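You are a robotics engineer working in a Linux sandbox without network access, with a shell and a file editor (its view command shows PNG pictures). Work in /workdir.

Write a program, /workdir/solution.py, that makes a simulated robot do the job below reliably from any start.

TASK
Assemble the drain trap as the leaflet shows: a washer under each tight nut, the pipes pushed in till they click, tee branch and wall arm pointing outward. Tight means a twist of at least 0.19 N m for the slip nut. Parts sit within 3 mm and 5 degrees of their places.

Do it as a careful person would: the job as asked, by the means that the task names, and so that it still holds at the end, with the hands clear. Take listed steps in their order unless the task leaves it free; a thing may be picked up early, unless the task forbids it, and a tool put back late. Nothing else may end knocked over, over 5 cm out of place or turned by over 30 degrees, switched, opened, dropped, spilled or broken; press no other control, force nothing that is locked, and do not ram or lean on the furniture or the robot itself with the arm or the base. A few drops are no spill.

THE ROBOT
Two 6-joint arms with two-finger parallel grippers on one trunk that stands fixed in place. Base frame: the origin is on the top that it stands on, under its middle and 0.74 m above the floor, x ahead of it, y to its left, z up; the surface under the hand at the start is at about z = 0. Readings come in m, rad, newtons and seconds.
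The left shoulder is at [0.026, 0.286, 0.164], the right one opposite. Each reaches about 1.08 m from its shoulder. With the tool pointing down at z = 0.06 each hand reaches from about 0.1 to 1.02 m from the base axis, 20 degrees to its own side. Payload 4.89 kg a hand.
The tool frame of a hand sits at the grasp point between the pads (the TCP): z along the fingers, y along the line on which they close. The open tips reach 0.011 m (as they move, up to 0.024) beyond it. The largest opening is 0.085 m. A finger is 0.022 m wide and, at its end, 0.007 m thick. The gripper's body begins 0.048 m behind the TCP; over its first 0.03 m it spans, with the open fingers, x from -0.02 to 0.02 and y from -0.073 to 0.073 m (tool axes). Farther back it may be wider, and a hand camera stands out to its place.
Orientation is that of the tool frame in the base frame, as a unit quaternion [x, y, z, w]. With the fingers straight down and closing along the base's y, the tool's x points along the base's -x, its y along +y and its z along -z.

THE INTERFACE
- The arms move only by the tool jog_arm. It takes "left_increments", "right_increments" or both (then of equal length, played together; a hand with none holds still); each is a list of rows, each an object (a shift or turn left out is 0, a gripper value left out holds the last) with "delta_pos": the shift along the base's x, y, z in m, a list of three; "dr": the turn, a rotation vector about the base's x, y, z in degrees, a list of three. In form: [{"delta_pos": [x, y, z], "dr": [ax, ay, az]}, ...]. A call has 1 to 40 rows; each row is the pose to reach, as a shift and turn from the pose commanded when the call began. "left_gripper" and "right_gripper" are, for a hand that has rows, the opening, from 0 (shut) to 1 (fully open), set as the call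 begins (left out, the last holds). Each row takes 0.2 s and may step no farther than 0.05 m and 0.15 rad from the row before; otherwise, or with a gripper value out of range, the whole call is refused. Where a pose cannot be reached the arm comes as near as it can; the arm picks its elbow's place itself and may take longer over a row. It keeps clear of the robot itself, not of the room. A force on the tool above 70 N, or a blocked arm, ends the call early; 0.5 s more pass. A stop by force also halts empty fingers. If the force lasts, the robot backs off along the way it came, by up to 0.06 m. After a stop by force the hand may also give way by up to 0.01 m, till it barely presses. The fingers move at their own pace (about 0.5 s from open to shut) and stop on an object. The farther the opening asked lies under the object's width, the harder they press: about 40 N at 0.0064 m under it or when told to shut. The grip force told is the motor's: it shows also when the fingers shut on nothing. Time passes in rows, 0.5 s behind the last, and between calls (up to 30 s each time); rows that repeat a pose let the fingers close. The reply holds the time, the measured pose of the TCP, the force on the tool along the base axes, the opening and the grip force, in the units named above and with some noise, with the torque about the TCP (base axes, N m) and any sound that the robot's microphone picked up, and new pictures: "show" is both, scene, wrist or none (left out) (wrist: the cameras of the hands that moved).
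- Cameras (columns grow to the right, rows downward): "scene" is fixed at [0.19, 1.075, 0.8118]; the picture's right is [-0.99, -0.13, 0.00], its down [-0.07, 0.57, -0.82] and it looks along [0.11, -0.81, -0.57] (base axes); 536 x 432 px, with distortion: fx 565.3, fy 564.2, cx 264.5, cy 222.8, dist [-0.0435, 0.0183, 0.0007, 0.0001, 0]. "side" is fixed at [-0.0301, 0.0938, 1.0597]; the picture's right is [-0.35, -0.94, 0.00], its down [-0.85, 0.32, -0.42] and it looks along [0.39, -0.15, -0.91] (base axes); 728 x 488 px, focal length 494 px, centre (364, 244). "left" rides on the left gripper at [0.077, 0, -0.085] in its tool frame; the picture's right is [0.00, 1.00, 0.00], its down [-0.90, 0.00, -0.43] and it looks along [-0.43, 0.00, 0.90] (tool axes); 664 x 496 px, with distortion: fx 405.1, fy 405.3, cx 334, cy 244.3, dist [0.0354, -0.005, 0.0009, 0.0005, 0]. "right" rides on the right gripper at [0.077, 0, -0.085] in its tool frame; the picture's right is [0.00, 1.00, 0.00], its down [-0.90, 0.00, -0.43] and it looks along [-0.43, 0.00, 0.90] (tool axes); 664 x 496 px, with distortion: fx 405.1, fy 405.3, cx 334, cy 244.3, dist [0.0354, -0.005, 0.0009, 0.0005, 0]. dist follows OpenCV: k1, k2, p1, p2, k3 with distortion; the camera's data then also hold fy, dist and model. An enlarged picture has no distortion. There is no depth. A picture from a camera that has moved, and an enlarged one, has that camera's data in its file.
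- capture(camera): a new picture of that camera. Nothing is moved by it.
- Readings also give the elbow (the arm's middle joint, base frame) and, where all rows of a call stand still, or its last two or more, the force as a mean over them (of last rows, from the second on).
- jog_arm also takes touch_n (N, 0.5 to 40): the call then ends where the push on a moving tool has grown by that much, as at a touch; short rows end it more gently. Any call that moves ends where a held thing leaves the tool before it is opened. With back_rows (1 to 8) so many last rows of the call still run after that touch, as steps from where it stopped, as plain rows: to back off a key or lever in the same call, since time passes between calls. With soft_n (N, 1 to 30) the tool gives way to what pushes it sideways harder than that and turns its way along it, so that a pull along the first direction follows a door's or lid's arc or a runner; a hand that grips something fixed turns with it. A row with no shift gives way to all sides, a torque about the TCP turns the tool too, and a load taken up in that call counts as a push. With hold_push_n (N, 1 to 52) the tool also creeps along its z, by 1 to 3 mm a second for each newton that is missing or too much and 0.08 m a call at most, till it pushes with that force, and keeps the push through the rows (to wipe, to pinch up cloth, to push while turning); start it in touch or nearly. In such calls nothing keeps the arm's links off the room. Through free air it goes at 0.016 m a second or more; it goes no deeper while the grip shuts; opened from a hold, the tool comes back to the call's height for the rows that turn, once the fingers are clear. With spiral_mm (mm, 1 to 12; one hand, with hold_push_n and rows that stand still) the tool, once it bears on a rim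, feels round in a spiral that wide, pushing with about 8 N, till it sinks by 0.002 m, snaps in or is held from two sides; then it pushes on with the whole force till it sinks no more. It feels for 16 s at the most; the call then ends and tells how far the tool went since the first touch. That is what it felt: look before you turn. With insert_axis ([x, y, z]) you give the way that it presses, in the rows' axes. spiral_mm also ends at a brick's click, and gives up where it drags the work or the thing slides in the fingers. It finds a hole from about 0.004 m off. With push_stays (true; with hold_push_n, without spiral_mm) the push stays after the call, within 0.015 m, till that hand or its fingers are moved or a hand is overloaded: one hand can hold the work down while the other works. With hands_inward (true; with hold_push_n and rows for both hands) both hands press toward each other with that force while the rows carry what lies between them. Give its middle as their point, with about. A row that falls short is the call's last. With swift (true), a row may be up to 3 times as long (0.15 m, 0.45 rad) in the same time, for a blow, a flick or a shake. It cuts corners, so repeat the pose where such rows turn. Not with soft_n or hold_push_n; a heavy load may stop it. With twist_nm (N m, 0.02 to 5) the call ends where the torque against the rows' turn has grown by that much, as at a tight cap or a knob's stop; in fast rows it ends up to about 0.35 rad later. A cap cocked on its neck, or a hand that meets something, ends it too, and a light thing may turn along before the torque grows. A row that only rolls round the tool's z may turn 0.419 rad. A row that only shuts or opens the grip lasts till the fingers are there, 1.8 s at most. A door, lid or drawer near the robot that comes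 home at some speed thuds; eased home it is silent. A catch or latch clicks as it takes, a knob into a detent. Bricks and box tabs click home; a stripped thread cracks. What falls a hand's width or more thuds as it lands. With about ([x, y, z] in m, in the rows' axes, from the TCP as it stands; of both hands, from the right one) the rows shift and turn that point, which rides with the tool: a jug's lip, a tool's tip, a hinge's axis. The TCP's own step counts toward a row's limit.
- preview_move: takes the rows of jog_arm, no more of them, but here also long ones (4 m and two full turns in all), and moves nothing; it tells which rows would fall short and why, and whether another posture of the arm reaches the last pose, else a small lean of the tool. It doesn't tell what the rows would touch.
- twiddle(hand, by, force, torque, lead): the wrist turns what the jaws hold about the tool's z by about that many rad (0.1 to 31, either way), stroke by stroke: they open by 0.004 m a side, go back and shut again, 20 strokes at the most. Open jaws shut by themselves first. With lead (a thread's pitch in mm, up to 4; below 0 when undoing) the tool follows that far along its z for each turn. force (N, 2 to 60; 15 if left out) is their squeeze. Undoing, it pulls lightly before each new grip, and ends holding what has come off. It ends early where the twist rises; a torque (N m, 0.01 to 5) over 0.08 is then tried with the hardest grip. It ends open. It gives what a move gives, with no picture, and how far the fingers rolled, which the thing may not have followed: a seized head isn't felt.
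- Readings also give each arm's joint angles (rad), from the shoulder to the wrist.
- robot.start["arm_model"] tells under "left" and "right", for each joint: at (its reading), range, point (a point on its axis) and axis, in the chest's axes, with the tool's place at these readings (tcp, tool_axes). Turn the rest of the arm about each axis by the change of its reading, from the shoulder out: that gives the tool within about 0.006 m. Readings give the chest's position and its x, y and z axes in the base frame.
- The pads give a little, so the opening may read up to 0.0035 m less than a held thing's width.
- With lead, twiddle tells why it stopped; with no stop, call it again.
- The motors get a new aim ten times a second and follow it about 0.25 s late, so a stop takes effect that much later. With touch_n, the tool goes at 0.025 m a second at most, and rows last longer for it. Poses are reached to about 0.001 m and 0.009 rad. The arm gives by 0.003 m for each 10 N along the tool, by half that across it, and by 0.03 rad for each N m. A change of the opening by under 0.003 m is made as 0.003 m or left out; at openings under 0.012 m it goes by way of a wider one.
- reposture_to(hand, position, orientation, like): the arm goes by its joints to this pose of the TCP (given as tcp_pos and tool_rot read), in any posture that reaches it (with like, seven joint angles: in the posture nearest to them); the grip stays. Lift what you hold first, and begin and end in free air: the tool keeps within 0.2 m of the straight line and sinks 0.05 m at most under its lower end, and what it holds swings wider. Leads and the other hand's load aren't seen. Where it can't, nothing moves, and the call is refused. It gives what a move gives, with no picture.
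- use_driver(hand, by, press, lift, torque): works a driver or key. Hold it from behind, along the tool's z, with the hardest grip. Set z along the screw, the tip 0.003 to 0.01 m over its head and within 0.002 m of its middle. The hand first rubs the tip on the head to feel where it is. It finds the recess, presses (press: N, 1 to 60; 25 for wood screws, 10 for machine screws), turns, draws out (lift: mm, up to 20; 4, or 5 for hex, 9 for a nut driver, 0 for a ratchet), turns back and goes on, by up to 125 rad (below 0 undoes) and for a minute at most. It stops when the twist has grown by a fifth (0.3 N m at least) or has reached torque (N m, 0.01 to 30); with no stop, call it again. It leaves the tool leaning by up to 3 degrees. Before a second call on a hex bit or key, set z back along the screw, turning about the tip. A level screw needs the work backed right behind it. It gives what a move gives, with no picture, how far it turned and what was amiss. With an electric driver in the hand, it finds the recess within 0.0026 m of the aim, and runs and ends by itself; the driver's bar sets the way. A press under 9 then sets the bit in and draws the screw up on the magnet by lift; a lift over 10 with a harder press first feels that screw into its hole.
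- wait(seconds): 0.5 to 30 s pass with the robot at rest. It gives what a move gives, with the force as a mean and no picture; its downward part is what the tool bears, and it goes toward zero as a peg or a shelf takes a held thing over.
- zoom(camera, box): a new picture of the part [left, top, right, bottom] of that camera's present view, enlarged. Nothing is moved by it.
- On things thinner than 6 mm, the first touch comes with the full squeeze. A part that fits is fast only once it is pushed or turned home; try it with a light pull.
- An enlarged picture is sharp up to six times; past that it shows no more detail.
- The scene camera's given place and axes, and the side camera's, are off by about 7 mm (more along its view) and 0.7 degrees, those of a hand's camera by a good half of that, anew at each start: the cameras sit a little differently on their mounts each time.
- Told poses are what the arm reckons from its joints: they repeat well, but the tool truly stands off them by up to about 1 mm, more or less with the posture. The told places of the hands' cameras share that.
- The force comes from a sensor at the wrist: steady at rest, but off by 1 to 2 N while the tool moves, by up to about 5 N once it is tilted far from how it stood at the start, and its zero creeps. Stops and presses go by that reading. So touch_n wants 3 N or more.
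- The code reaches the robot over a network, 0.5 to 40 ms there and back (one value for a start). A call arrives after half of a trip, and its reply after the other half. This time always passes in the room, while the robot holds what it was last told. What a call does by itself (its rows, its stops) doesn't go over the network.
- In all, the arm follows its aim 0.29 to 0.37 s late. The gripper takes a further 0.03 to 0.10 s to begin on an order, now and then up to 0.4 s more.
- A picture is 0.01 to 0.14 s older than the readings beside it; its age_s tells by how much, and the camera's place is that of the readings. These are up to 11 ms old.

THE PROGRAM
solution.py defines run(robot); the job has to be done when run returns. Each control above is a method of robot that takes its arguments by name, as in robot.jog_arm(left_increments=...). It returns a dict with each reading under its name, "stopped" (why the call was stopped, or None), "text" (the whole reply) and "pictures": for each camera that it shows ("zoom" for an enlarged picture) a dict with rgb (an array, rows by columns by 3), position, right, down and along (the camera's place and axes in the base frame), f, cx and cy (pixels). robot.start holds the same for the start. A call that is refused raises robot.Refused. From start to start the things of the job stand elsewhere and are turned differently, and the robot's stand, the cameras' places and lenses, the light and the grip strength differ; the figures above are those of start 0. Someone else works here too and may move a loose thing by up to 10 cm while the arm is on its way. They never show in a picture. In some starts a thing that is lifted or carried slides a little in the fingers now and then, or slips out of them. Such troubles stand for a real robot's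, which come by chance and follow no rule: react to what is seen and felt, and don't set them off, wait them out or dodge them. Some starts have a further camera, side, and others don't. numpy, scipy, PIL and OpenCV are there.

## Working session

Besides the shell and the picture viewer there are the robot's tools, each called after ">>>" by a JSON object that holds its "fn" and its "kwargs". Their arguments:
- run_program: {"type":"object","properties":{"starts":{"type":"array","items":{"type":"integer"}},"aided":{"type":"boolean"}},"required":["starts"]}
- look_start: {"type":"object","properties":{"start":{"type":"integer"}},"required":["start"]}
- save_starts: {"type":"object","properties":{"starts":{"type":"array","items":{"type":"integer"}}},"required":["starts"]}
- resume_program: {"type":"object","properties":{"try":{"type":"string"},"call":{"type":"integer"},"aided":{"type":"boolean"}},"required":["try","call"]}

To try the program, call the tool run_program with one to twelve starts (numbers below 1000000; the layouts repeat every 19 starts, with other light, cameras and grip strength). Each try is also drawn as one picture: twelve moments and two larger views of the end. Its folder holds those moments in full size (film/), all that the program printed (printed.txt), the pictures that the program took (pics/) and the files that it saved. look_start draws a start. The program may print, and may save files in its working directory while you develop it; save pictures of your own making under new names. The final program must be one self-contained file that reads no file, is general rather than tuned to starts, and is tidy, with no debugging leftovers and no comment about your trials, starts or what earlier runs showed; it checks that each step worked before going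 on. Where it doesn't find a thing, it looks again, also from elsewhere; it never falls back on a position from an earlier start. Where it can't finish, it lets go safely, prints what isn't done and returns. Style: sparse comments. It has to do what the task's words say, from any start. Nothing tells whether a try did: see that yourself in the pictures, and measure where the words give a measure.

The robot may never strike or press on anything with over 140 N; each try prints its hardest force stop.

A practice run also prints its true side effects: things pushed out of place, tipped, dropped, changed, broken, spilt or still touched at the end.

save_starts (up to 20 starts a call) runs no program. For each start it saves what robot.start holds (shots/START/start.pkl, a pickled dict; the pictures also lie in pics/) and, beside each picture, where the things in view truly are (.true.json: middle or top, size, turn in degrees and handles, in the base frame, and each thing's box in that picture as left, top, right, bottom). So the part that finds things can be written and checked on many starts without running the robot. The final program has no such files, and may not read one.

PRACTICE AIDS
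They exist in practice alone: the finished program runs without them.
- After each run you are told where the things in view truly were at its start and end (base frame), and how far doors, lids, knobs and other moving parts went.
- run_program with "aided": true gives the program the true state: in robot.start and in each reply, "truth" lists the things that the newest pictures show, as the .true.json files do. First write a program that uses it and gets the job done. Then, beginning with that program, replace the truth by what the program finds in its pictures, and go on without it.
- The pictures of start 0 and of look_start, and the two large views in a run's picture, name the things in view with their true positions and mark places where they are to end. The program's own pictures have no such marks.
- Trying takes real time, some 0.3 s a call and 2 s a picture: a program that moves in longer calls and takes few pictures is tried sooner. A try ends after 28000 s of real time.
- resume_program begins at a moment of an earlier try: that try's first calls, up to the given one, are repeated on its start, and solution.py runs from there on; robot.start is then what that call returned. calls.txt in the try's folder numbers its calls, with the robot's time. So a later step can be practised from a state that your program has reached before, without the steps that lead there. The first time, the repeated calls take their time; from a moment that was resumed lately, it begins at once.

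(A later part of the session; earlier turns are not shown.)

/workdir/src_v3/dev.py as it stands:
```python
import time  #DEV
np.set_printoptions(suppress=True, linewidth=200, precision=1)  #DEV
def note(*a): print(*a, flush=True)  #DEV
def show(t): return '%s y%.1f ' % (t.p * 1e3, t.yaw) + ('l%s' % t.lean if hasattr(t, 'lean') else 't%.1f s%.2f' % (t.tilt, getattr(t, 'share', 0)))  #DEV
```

View /workdir/m1.png

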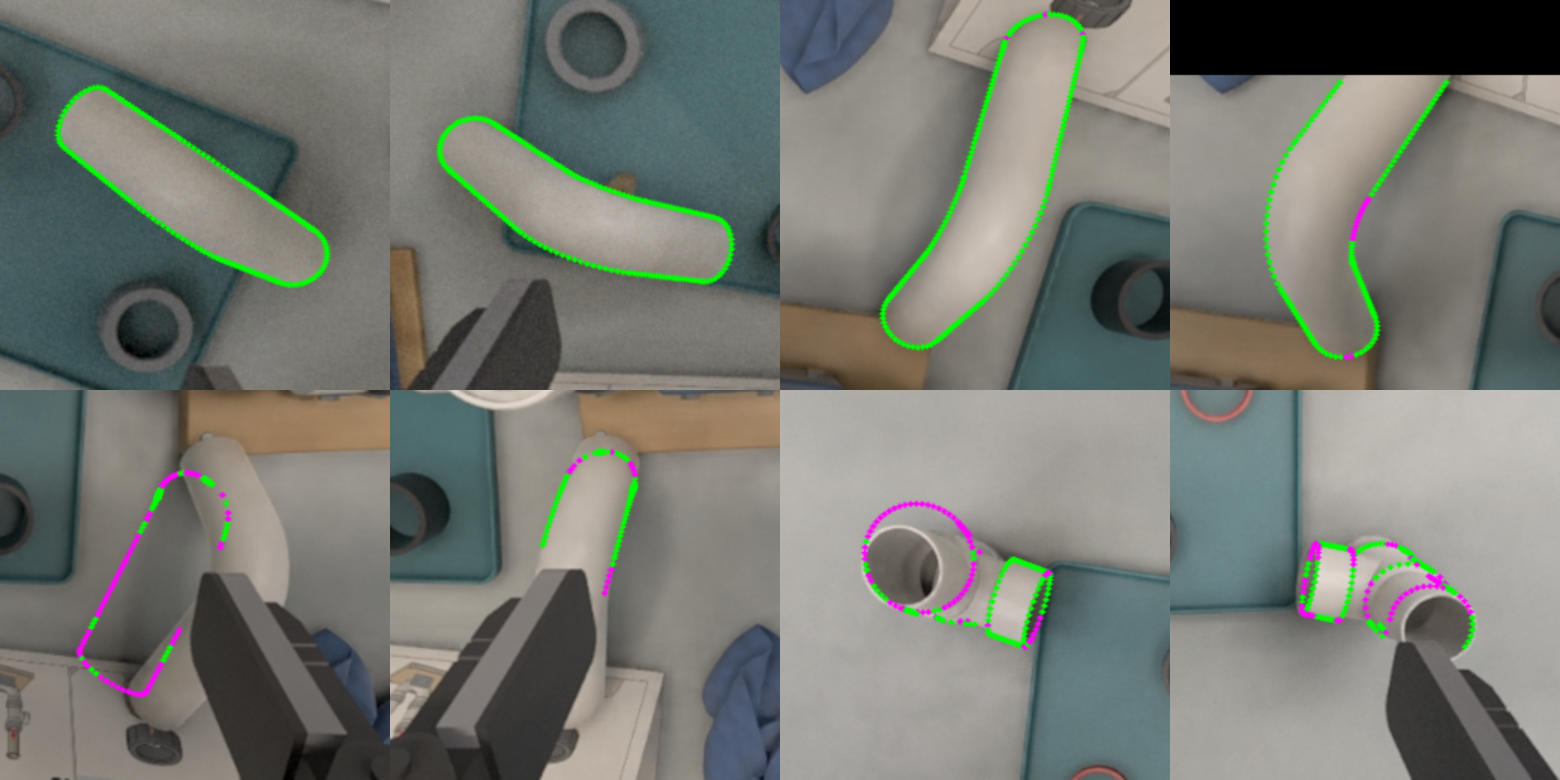

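```bash
cd /workdir && ls && wc -l src/*.py && cat build.sh && cat src/a_core.py src/dev.py
```

```text
b_arm_old.py
base.py
build.sh
c_fit_old.py
cal0.npy
cal1.npy
cal12.npy
cal4.npy
cal9.npy
drop.py
e1.py
e10.py
e11.py
e12.py
e13.py
e14.py
e15.py
e2.py
e3.py
e4.py
e5.py
e6.py
e7.py
e8.py
e9.py
ed.py
fall1.py
fall2.py
fall3.py
fall4.py
jbase.py
kin.py
last.sh
lay.py
log.sh
m1.png
m2.png
m3.png
mk.sh
mont.py
pics
runs
shots
sim.py
solution.py
src
src_v1
src_v2
src_v3
start0
t1.py
t10.py
t11.py
t12.py
t2.py
t20.py
t21.py
t22.py
t23.py
t24.py
t25.py
t26.py
t3.py
t4.py
t5.py
t6.py
t7.py
t8.py
t9.py
tools.py
x1.py
x2.py
x3.py
x4.py
  152 src/a_core.py
  159 src/b_arm.py
  288 src/c_fit.py
  115 src/d_shapes.py
    4 src/dev.py
  173 src/e_find.py
  171 src/f_scene.py
  204 src/g_eyes.py
  272 src/h_hand.py
  302 src/i_job.py
 1840 total
cat src/a_core.py src/dev.py src/b_arm.py src/c_fit.py src/d_shapes.py src/e_find.py src/f_scene.py src/g_eyes.py src/h_hand.py src/i_job.py $1 > solution.py; python3 -c "import solution"
from contextlib import contextmanager, suppress

import numpy as np
import cv2
from scipy.ndimage import gaussian_filter
from scipy.optimize import least_squares
from scipy.spatial.transform import Rotation as Rot

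MM = 0.001
UP = np.array([0.0, 0.0, 1.0])
DOWN = np.diag([-1.0, 1.0, -1.0])
CAM_AT = np.array([0.077, 0.0, -0.085])
CAM_TILT = np.radians(25.4)
CAM_AXES = np.array([[0, 1, 0], [-np.cos(CAM_TILT), 0, -np.sin(CAM_TILT)], [-np.sin(CAM_TILT), 0, np.cos(CAM_TILT)]]).T
FULL_OPEN = 0.085
BENCH_X, BENCH_Y = (0.05, 0.52), (-0.62, 0.58)
MAST = [(0.0, 0.0, 0.04, 1.2), (0.04, 0.0, 0.04, 0.11)]
OTHER_BASE = np.array([0.06, -0.42, 0.147])
SHELF_X, SHELF_Z = 0.38, 0.635
MAX_ROLL = 169.0


def rot(v):
    return cv2.Rodrigues(np.asarray(v, float))[0]


def ry(deg):
    return rot([0, np.radians(deg), 0])


def rz(deg):
    return rot([0, 0, np.radians(deg)])


def heading(deg):
    return rz(deg)[:, 0]


def bearing(v):
    return float(np.degrees(np.arctan2(v[1], v[0])))


def wrap(deg):
    return (deg + 180.0) % 360.0 - 180.0


def unit(v):
    return v / np.linalg.norm(v)


def vec(x, y, z):
    return np.array([x, y, z], float)


def flat(v):
    return float(np.hypot(v[0], v[1]))


def tip_reach(width):
    """How far the fingertips stand beyond the TCP at this opening."""
    return float(np.interp(width, [0.02, 0.038, 0.044, 0.052, 0.07, 0.085], [0.0243, 0.0232, 0.0222, 0.0208, 0.0165, 0.011]))


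class Pose:
    """A tool pose: pointing down, turned by yaw (degrees, unwrapped), then leant about the base's x and y (degrees)."""

    def __init__(self, p, yaw=0.0, lean=(0.0, 0.0)):
        self.p = np.array(p, float)
        self.yaw = float(yaw)
        self.lean = np.array(lean, float)
        self.R = rot(np.radians([*self.lean, 0.0])) @ rz(self.yaw) @ DOWN
        self.sideways = np.hypot(*self.lean) > 42

    @staticmethod
    def of(p, R, near_yaw):
        axis = np.cross(-UP, R[:, 2])
        size = np.linalg.norm(axis)
        lean = axis * (np.arctan2(size, -R[2, 2]) / size if size > 1e-9 else 1.0)
        yaw = bearing((rot(-lean) @ R @ DOWN)[:, 0])
        return Pose(p, near_yaw + wrap(yaw - near_yaw), np.degrees(lean[:2]))

    @staticmethod
    def pitched(p, yaw, pitch):
        """A positive pitch brings the hand's camera up on top."""
        return Pose(p, yaw, pitch * rz(yaw)[:2, 1])

    def spun(self):
        """This pose at each yaw that the wrist may have for it."""
        return [Pose(self.p, yaw, self.lean) for yaw in wrap(self.yaw) + np.array([-360, 0, 360]) if -290 < yaw < 200]

    def moved(self, d):
        return Pose(self.p + d, self.yaw, self.lean)

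    def at(self, z):
        return Pose([self.p[0], self.p[1], z], self.yaw, self.lean)

    def toward(self, other, t):
        return Pose(self.p + t * (other.p - self.p), self.yaw + t * (other.yaw - self.yaw),
                    self.lean + t * (other.lean - self.lean))

    def turn_to(self, other):
        return np.radians(abs(other.yaw - self.yaw) + np.linalg.norm(other.lean - self.lean))

    def world(self, local):
        return self.p + np.asarray(local) @ self.R.T

    def local(self, world):
        return (np.asarray(world) - self.p) @ self.R


def looking_at(target, yaw, dist, pitch=25.0):
    """The tool pose that has the target in the middle of the hand's picture; at pitch 25 the view is straight down."""
    pose = Pose.pitched(target, yaw, pitch)
    return pose.moved(-pose.R @ (CAM_AT + dist * CAM_AXES[:, 2]))


class Picture:
    def __init__(self, data, mount, fingers):
        self.fingers = fingers
        self.rgb = np.asarray(data['rgb'])
        self.h, self.w = self.rgb.shape[:2]
        self.f = np.array([data['f'], data.get('fy', data['f'])], float)
        self.c = np.array([data['cx'], data['cy']], float)
        self.dist = np.array(data['dist'], float) if 'dist' in data else None
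        self.told_p = np.array(data['position'], float)
        u, _, vt = np.linalg.svd(np.array([data['right'], data['down'], data['along']], float).T)
        self.told_R = u @ vt
        self.correct(mount)
        self.channels = None

    def correct(self, mount):
        self.p = self.told_p + self.told_R @ mount[:3]
        self.R = self.told_R @ rot(mount[3:])

    def project(self, points):
        d = (np.asarray(points) - self.p) @ self.R
        n = d[..., :2] / np.maximum(d[..., 2:], 1e-3)
        if self.dist is not None:
            k1, k2, p1, p2, k3 = self.dist
            x, y = np.clip(n[..., 0], -1.6, 1.6), np.clip(n[..., 1], -1.6, 1.6)
            r2 = x * x + y * y
            k = 1 + r2 * (k1 + r2 * (k2 + r2 * k3))
            n = np.stack([x * k + 2 * p1 * x * y + p2 * (r2 + 2 * x * x),
                          y * k + p1 * (r2 + 2 * y * y) + 2 * p2 * x * y], -1)
        return n * self.f + self.c

    def scale(self, point):
        return self.f[0] / max((np.asarray(point) - self.p) @ self.R[:, 2], 1e-3)

    def inside(self, uv, margin=2):
        return ((uv[..., 0] >= margin) & (uv[..., 0] < self.w - margin)
                & (uv[..., 1] >= margin) & (uv[..., 1] < self.h - margin))
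import time  #DEV
np.set_printoptions(suppress=True, linewidth=200, precision=1)  #DEV
def note(*a): print(*a, file=open('log.txt', 'a'), flush=True)  #DEV
def show(t): return '%s y%.1f ' % (t.p * 1e3, t.yaw) + ('l%s' % t.lean if hasattr(t, 'lean') else 't%.1f s%.2f' % (t.tilt, getattr(t, 'share', 0)))  #DEV
```

```bash
cd /workdir && cat src/b_arm.py src/c_fit.py
```

```text
class Trouble(Exception):
    """A step did not work out; it may be tried again."""


class Missing(Trouble):
    def __init__(self, kind, hint=None):
        super().__init__(f'the {kind.name} is not to be found')
        self.kind, self.hint = kind, hint


class Shifted(Trouble):
    def __init__(self):
        super().__init__('the trap is not where it was')


class Posture:
    """How an arm stands at a tool pose: the places of its joints, the wrist's roll (degrees) and the stretch."""

    def __init__(self, arm, pose):
        z, shoulder = pose.R[:, 2], arm.shoulder
        self.wrist = wrist = pose.p - 0.242 * z
        azimuth = bearing(wrist - shoulder) + arm.side * np.degrees(np.arcsin(min(0.134 / flat(wrist - shoulder), 1)))
        across = heading(azimuth + 90)
        link = unit(np.cross(z, across))
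        self.roll = pose.yaw - azimuth
        self.roll += wrap(np.degrees(np.arctan2(-link @ pose.R[:, 1], -link @ pose.R[:, 0])) - self.roll)
        self.offset = arm.side * 0.134 * across
        self.end = wrist - 0.1 * link + self.offset
        self.stretch = np.linalg.norm(self.end - shoulder)
        along = (self.end - shoulder) / self.stretch
        c = np.clip((0.425 ** 2 + self.stretch ** 2 - 0.392 ** 2) / (2 * 0.425 * self.stretch), -1, 1)
        self.elbow = shoulder + 0.425 * (c * along + np.sqrt(1 - c * c) * np.cross(along, across))
        self.shoulder = shoulder

    def forearm(self):
        return np.vstack([np.linspace(self.end, self.elbow, 8), (self.end + self.wrist) / 2])

    def upper_arm(self):
        return np.vstack([np.linspace(self.shoulder * [1, 1, 0], self.shoulder, 5), self.shoulder - np.outer([0.4, 0.8, 1.2], self.offset),
                          np.linspace(self.shoulder, self.elbow, 9) - self.offset])


class Arm:
    def __init__(self, robot, name):
        self.robot, self.name = robot, name
        self.side = 1.0 if name == 'left' else -1.0
        self.mount, self.clicks = np.zeros(6), 0
        self.lens = robot.start['pictures'][name]
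        self.shoulder = np.add(robot.start['arm_model'][name]['point'][0], robot.start['chest position'])
        self.read(robot.start)
        self.resume()

    def read(self, reply):
        n = self.name
        joints = reply[n + '_joint angles']
        self.pose = Pose.of(reply[n + '_tcp_pos'], Rot.from_quat(reply[n + '_tool_rot']).as_matrix(),
                            self.side * np.degrees(joints[6] - joints[0]))
        self.force = np.array(reply.get(n + '_mean force', reply[n + '_wrist_force']))
        self.torque = np.array(reply[n + '_torque'])
        self.width = reply[n + '_grip_width']
        self.stopped = reply.get('stopped')
        self.clicks += 'snap' in str(reply.get('heard'))
        self.reply = reply  #DEV
        if reply.get('heard') or self.stopped and 'as was asked' not in self.stopped and 'twist at' not in self.stopped: note('  ! t%.0f' % reply['clock'], reply.get('heard'), '|', (self.stopped or '')[:130], show(self.pose))  #DEV

    def resume(self):
        """Rows count from the commanded pose, which after a stop is known only by the readings."""
        self.aim, self.readings = self.pose, 1

    def rows(self, poses):
        rows, last = [], np.zeros(3)
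        for pose in poses:
            turn = Rot.from_matrix(pose.R @ self.aim.R.T).as_rotvec(degrees=True)
            if np.linalg.norm(turn - last) > 180:
                turn -= 360 * unit(turn)
            rows.append({'delta_pos': (pose.p - self.aim.p).tolist(), 'dr': turn.tolist()})
            last = turn
        return {self.name + '_increments': rows}

    def call(self, control, **arguments):
        try:
            return getattr(self.robot, control)(**arguments)
        except self.robot.Refused as refusal:
            raise Trouble(f'the robot refused a call: {refusal}')

    def jog(self, poses, opening=None, **options):
        if opening is not None:
            options[self.name + '_gripper'] = float(np.clip(opening / FULL_OPEN, 0, 1))
        self.read(self.call('jog_arm', **self.rows(poses), **options))
        self.aim = poses[-1]
        if np.linalg.norm(self.pose.p - self.aim.p) > 0.025 or self.pose.turn_to(self.aim) > 0.15:
            self.stopped = self.stopped or 'out of reach'
        if self.stopped or 'hold_push_n' in options:
            self.resume()

    def twiddle(self, by, lead):
        self.read(self.call('twiddle', hand=self.name, by=by, force=15, torque=0.3, lead=lead))
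        self.resume()
        note(' twiddle', show(self.pose), self.reply.get('fingers rolled'), self.reply.get('strokes'))  #DEV
        return 'twist' in str(self.stopped)

    def steps(self, way, step, turn):
        poses, last = [], self.aim
        for pose in way:
            n = int(np.ceil(max(np.linalg.norm(pose.p - last.p) / step, last.turn_to(pose) / turn, 1e-3)))
            poses += [last.toward(pose, (i + 1) / n) for i in range(n)]
            last = pose
        return poses

    def move(self, *way, step=0.03, turn=0.13, opening=None, **options):
        poses = self.steps(way, step, turn) + [way[-1]] * 2
        n = 40 if self.aim.turn_to(way[-1]) < 2.6 else 20
        for i in range(0, len(poses), n):
            self.jog(poses[i:i + n], opening, **options)
            if self.stopped:
                return False
        return True

    def go(self, *way, **options):
        """Moves through free air to the end of the way."""
        for _ in range(3):
            if not self.move(*way, **options):
                raise Trouble('the arm was stopped on its way')
            off = np.linalg.norm(self.pose.p - self.aim.p)
            if off < 1.5 * MM and self.pose.turn_to(self.aim) < 0.02:
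                self.readings = min(self.readings + 1, 5)
                self.aim = self.aim.toward(self.pose, 1 / self.readings)
                return
            self.resume()
            way = way[-1:]
        if off > 3 * MM:
            raise Trouble('the arm fell short of its goal')

    def shift(self, d, **options):
        return self.move(self.aim.moved(d), **options)

    def grip(self, opening):
        self.jog([self.aim] * 5, opening)

    def can(self, *way):
        text = self.call('preview_move', **self.rows(self.steps(way, 1.0, 1.5)))['text']
        self.why = text  #DEV
        return 'fall short' not in text

    def shot(self, data):
        return Picture(data, self.mount, Fingers(self.pose, self.width))

    def picture(self):
        return self.shot(self.robot.capture(camera=self.name)['pictures'][self.name])

    def zoom(self, centre, radius):
        R = self.pose.R @ CAM_AXES
        view = self.shot(dict(self.lens, position=self.pose.world(CAM_AT), right=R[:, 0], down=R[:, 1], along=R[:, 2]))
        half = np.clip(radius * view.scale(centre), view.h / 12, view.h / 2) * np.array([view.w / view.h, 1.0])
        uv = np.clip(view.project(centre), half, [view.w, view.h] - half)
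        box = [int(round(v)) for v in (*(uv - half), *(uv + half))]
        return self.shot(self.robot.zoom(camera=self.name, box=box)['pictures']['zoom'])


def sample(image, uv):
    uv = np.asarray(uv, np.float32)
    rows = uv.reshape(-1, uv.shape[-2], 2)
    out = cv2.remap(image, rows[..., 0].copy(), rows[..., 1].copy(), cv2.INTER_LINEAR, borderMode=cv2.BORDER_REPLICATE)
    return out.reshape(uv.shape[:-1] + image.shape[2:])


def channels(pic):
    """Logarithm of brightness, redness and yellowness; shade changes only the first."""
    if pic.channels is None:
        rgb = cv2.GaussianBlur(pic.rgb.astype(np.float32), (0, 0), 1.0)
        r, g, b = (np.log(rgb[..., i] + 12.0) for i in range(3))
        pic.channels = np.dstack([np.log(rgb.mean(2) + 12.0), r - g, g - b])
    return pic.channels


def strength(change, polarity):
    """How well a change of the channels fits an edge; a polarity of zeros takes any change."""
    polarity = polarity.reshape(polarity.shape[:1] + (1,) * (change.ndim - 2) + (3,))
    return np.where(polarity.any(-1), np.sum(change * polarity, -1), np.linalg.norm(change, axis=-1) - 0.01)


def frame_of(axis):
    axis = unit(np.asarray(axis, float))
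    side = unit(np.cross([0.0, 1.0, 0.0] if abs(axis[1]) < 0.9 else [1.0, 0.0, 0.0], axis))
    return np.stack([side, np.cross(axis, side), axis], 1)


ANY, LIGHTER, REDDER, WARMER = np.zeros(3), vec(1, 0, 0), vec(0, 1, 0), vec(0, 0.7, 0.7)
RAY = np.concatenate([np.arange(1.2, 12, 1.2), np.arange(12, 170, 2.8)]) * MM


class Shape:
    """Edges and bulk of a thing in its own frame, given in mm. A polarity is the change of colour going outward."""

    def __init__(self):
        self.blocks, self.tubes = [], []

    def add(self, points, tangents, out, radius, polarity, outline=0):
        n = len(points)
        self.blocks.append((points * MM, tangents, out, np.full(n, radius * MM), np.tile(polarity, (n, 1)),
                            np.full(n, outline), np.full(n, len(self.blocks))))
        (self.points, self.tangents, self.out, self.radius, self.polarity, self.outline,
         self.block) = map(np.concatenate, zip(*self.blocks))
        self.middle = (self.points.min(0) + self.points.max(0)) / 2
        self.size = float(np.linalg.norm(self.points - self.middle, axis=1).max())
        return self

    def rim(self, radius, height, polarity=ANY, outline=0, origin=(0, 0, 0), axis=UP, n=60):
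        """With outline +1 or -1, only the arc counts whose outward side faces toward or away from the camera."""
        F = frame_of(axis)
        a = (np.arange(n)[:, None] + 0.5) * 2 * np.pi / n
        out = np.cos(a) * F[:, 0] + np.sin(a) * F[:, 1]
        return self.add(origin + height * F[:, 2] + radius * out, np.cross(F[:, 2], out), out, 0, polarity, outline)

    def flanks(self, line, radius):
        """The two outlines of a pipe that runs along the line."""
        tangents = np.gradient(line, axis=0)
        tangents /= np.linalg.norm(tangents, axis=1, keepdims=True)
        for sign in (1, -1):
            self.add(line, sign * tangents, tangents, radius, ANY)
        return self

    def line(self, start, end, out, polarity, outline, n=16):
        points = np.linspace(start, end, 2 * n + 1)[1::2]
        along = unit(np.subtract(end, start))
        return self.add(points, np.tile(along, (n, 1)), np.tile(out, (n, 1)), 0, polarity, outline)

    def bulk(self, inner, outer, start, end):
        start, end = np.array(start) * MM, np.array(end) * MM
        self.tubes.append((start, unit(end - start), np.linalg.norm(end - start), inner * MM, outer * MM))
        return self

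    def pipe(self, radius, start, end, n=16):
        return self.flanks(np.linspace(start, end, 2 * n + 1)[1::2], radius).bulk(0, radius, start, end)


class Thing:
    fast = False

    def __init__(self, shape, p, R=np.eye(3)):
        self.shape, self.p, self.R = shape, np.array(p, float), R

    @property
    def kind(self):
        return self.shape.kind

    @property
    def axis(self):
        return self.R[:, 2]

    @property
    def yaw(self):
        return bearing(self.R[:, 0])

    @property
    def tilt(self):
        return float(np.degrees(np.arccos(np.clip(self.R[2, 2], -1, 1))))

    @property
    def middle(self):
        return self.world(self.shape.middle)

    def turned(self, R):
        return Thing(self.shape, self.middle - R @ self.shape.middle, R)

    def slices(self):
        """Middles and radii of the discs along a part's axis and the balls along its branch, and how far they reach up."""
        x, z, r = self.kind.slices.T
        return self.world(np.column_stack([x, 0 * x, z])), r, r * np.where(x > 0, 1, flat(self.axis))

    def world(self, local):
        return self.p + np.asarray(local) @ self.R.T

    def local(self, world):
        return (np.asarray(world) - self.p) @ self.R

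    def on(self, frame):
        return Thing(self.shape, frame.world(self.p), frame.R @ self.R)

    def within(self, frame):
        return Thing(self.shape, frame.local(self.p), frame.R.T @ self.R)

    def changed(self, x):
        return Thing(self.shape, self.p + x[:3], rot(x[3:]) @ self.R)

    def edges(self, eye):
        s = self.shape
        points, tangents, out = self.world(s.points), s.tangents @ self.R.T, s.out @ self.R.T
        round_ = s.radius > 0
        if round_.any():
            t, r = tangents[round_], s.radius[round_, None]
            to = eye - points[round_]
            to -= t * np.sum(to * t, 1, keepdims=True)
            far = np.maximum(np.linalg.norm(to, axis=1, keepdims=True), 1.01 * r)
            out[round_] = to * r / far ** 2 + np.cross(t, to / far) * np.sqrt(1 - (r / far) ** 2)
            points[round_] += r * out[round_]
        return points, tangents, out

    def hides(self, eye, points):
        to = eye - points
        rays = points[:, None] + RAY[:, None] * (to / np.linalg.norm(to, axis=1, keepdims=True))[:, None]
        local = (rays - self.p) @ self.R
        hidden = np.zeros(len(points), bool)
        for start, axis, length, inner, outer in self.shape.tubes:
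            h = (local - start) @ axis
            r2 = np.sum((local - start) ** 2, -1) - h * h
            hidden |= ((h > 0) & (h < length) & (r2 >= inner * (inner + 0.8 * MM)) & (r2 < (outer - 0.4 * MM) ** 2)).any(1)
        return hidden


class Fingers:
    def __init__(self, pose, width):
        self.pose, self.width = pose, width

    def hides(self, eye, points):
        eye, points = self.pose.local(eye), self.pose.local(points)
        way = np.where(np.abs(points - eye) < 1e-9, 1e-9, points - eye)
        tip, y = tip_reach(self.width) + 1.5 * MM, self.width / 2 - 1.5 * MM
        hidden = np.zeros(len(points), bool)
        for low, high in (((-0.0125, y, -0.06), (0.0125, y + 0.011, tip)),
                          ((-0.0125, y, -0.06), (0.0125, y + 0.022, tip - 0.018)),
                          ((-0.02, y - 0.005, -0.08), (0.02, y + 0.036, tip - 0.045))):
            for side in ([1, 1, 1], [1, -1, 1]):
                a, b = (np.multiply(low, side) - eye) / way, (np.multiply(high, side) - eye) / way
                enter, leave = np.minimum(a, b).max(1), np.maximum(a, b).min(1)
                hidden |= (enter < leave) & (enter < 1)
        return hidden


class Sight:
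    """The edges of a thing as one picture shows them."""

    def __init__(self, pic, thing, others=()):
        self.pic, self.thing = pic, thing
        points, tangents, out = thing.edges(pic.p)
        use = (thing.shape.outline * np.sum((pic.p - points) * out, 1) >= 0) | ((pic.p - points) @ thing.axis < 0)
        for body in (thing, *others):
            use &= ~body.hides(pic.p, points)
        self.due = int(use.sum())
        self.use = use & pic.inside(pic.project(points), 4) & ~pic.fingers.hides(pic.p, points)
        self.points, self.polarity = points[self.use], thing.shape.polarity[self.use]
        self.uv = pic.project(self.points)
        self.along = pic.project(self.points + 1e-4 * tangents[self.use]) - self.uv
        self.along /= np.linalg.norm(self.along, axis=1, keepdims=True) + 1e-12
        normal = self.along[:, ::-1] * [1, -1]
        self.normal = normal * np.sign(np.sum(normal * (pic.project(self.points + 1e-4 * out[self.use]) - self.uv), 1))[:, None]
        self.scale = pic.scale(thing.p)

    def scores(self, shifts, blur):
        """How well the edges match under each of the small shifts (m)."""
        if not len(self.uv):
            return np.zeros(len(shifts))
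        image = channels(self.pic)
        gap = max(1.0, blur * self.scale)
        if gap > 1.5:
            image = cv2.GaussianBlur(image, (0, 0), 0.7 * gap)
        J = np.stack([self.pic.project(self.points + d) - self.uv for d in np.eye(3) * MM], 1) / MM
        uv = self.uv[:, None] + np.einsum('sk,nkj->nsj', shifts, J)
        change = sample(image, uv + gap * self.normal[:, None]) - sample(image, uv - gap * self.normal[:, None])
        value = strength(change, self.polarity)
        return np.mean(np.sign(value) * np.sqrt(np.minimum(np.abs(value), 0.2)) * self.pic.inside(uv), 0)

    def match(self, reach):
        """Finds, for each point, the best edge in the picture within reach (m)."""
        self.found, self.weight = self.uv, np.zeros(len(self.uv))
        if not len(self.uv):
            return self
        span = max(2.0, reach * self.scale)
        s = np.arange(-np.ceil(span) - 1.5, np.ceil(span) + 1.6, 0.5)
        lines = self.uv[:, None] + s[None, :, None] * self.normal[:, None]
        profile = np.mean([sample(channels(self.pic), lines + t * self.along[:, None]) for t in (-3, -1.5, 0, 1.5, 3)], 0)
        slope = strength(profile[:, 4:] - profile[:, :-4], self.polarity)
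        s = s[2:-2]
        peak = (slope[:, 1:-1] >= slope[:, :-2]) & (slope[:, 1:-1] > slope[:, 2:])
        merit = np.where(peak, np.sqrt(np.clip(slope[:, 1:-1], 0, 0.25)), 0) * np.exp(-0.5 * (s[1:-1] / span) ** 2)
        i, k = np.arange(len(merit)), merit.argmax(1) + 1
        a, b, c = slope[i, k - 1], slope[i, k], slope[i, k + 1]
        offset = s[k] + 0.25 * (a - c) / np.minimum(a - 2 * b + c, -1e-9)
        self.found = self.uv + np.clip(offset, -span, span)[:, None] * self.normal
        self.weight = np.clip((b - 0.012) / 0.06, 0, 1) * (merit.max(1) > 0)
        return self

    def misses(self, thing):
        uv = self.pic.project(thing.edges(self.pic.p)[0][self.use])
        return np.sum((uv - self.found) * self.normal, 1) / self.scale


class Fit:
    """Fits the n numbers of model(x), which yields (picture, thing, things in the way), to the edges in the pictures.
    The numbers are scaled so that 1 is a likely size."""

    def __init__(self, model, n, reaches=(1.2, 0.8, 0.5, 0.4, 0.4), x=None):
        x = np.zeros(n) if x is None else np.array(x, float)
        for reach in np.array(reaches) * MM:
            sights = [Sight(*seen).match(reach) for seen in model(x)]
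            weight = np.concatenate([s.weight for s in sights])

            def misses(v):
                return np.concatenate([s.misses(seen[1]) for s, seen in zip(sights, model(v))])

            r0 = misses(x)
            J = np.stack([(misses(x + d) - r0) / 1e-3 for d in np.eye(n) * 1e-3], 1)
            step = np.zeros(n)
            for soft in max(reach, 1.5 / min(s.scale for s in sights)) * np.array([1, 0.5, 0.3, 0.25, 0.25]):
                w = weight / (1 + ((r0 + J @ step) / soft) ** 2) ** 2 / (0.5 * MM) ** 2
                step = -np.linalg.solve(J.T @ (w[:, None] * J) + np.eye(n), J.T @ (w * r0) + x)
            x = x + step
        self.x, self.sights = x, sights
        self.miss = misses(x)
        limit = np.concatenate([np.full(len(s.uv), max(0.25 * MM, 0.7 / s.scale)) for s in sights])
        self.good = (weight > 0.1) & (np.abs(self.miss) < limit)
        self.share = self.good.sum() / max(len(weight), 0.6 * sum(s.due for s in sights), 1)


def locate(pics, thing, others=(), span=(6, 6, 0), turn=(0, 0, 0), axes=np.eye(3)):
    """The thing, sought within span (mm) and turn (degrees) of where it is thought to be, and the share of its edges seen."""
    span = np.array(span, float) * MM
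    spread = np.concatenate([np.maximum(span, 0.02 * MM), np.radians(np.maximum(turn, 0.01))])
    start = thing
    for reach in (span, np.minimum(span, span.max() / 6)):
        step = max(reach.max() / 9, 0.25 * MM)
        grid = [np.arange(-(r // d), r // d + 1) * d for r, d in zip(reach, (step, step, max(2 * step, reach[2] / 2.01)))]
        shifts = np.stack(np.meshgrid(*grid), -1).reshape(-1, 3) @ axes.T
        best = sum(Sight(pic, start, others).scores(shifts, 0.6 * step) for pic in pics).argmax()
        start = Thing(thing.shape, start.p + shifts[best], thing.R)

    def placed(x):
        return thing.changed(((x * spread).reshape(2, 3) @ axes.T).ravel())

    first = np.concatenate([(start.p - thing.p) @ axes, np.zeros(3)]) / spread
    wide = (4.0, 2.0) if max(turn) > 2 and thing.shape.size > 0.032 else ()
    fit = Fit(lambda x: [(pic, placed(x), others) for pic in pics], 6, wide + (1.2, 0.8, 0.5, 0.4, 0.4), first)
    found = placed(fit.x)
    found.share, found.pics = fit.share, pics
    found.fit = fit  #DEV
    return found


def likeliest(pics, guesses, span, axes):
    """The best of these guesses at how a thing lies, each sought within span (mm)."""
    grid = [np.arange(-(r // d), r // d + 1) * d for r, d in zip(span, (1.5, 1.5, 6 / len(pics)))]
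    shifts = np.stack(np.meshgrid(*grid), -1).reshape(-1, 3) @ axes.T * MM
    scores = np.array([sum(Sight(pic, guess).scores(shifts, MM) for pic in pics) for guess in guesses])
    best = [Thing(guesses[i].shape, guesses[i].p + shifts[scores[i].argmax()], guesses[i].R) for i in np.argsort(-scores.max(1))[:5]]
    return max((locate(pics, guess, span=(2, 2, 6), turn=(8, 8, 8), axes=axes) for guess in best), key=lambda thing: thing.share)
```

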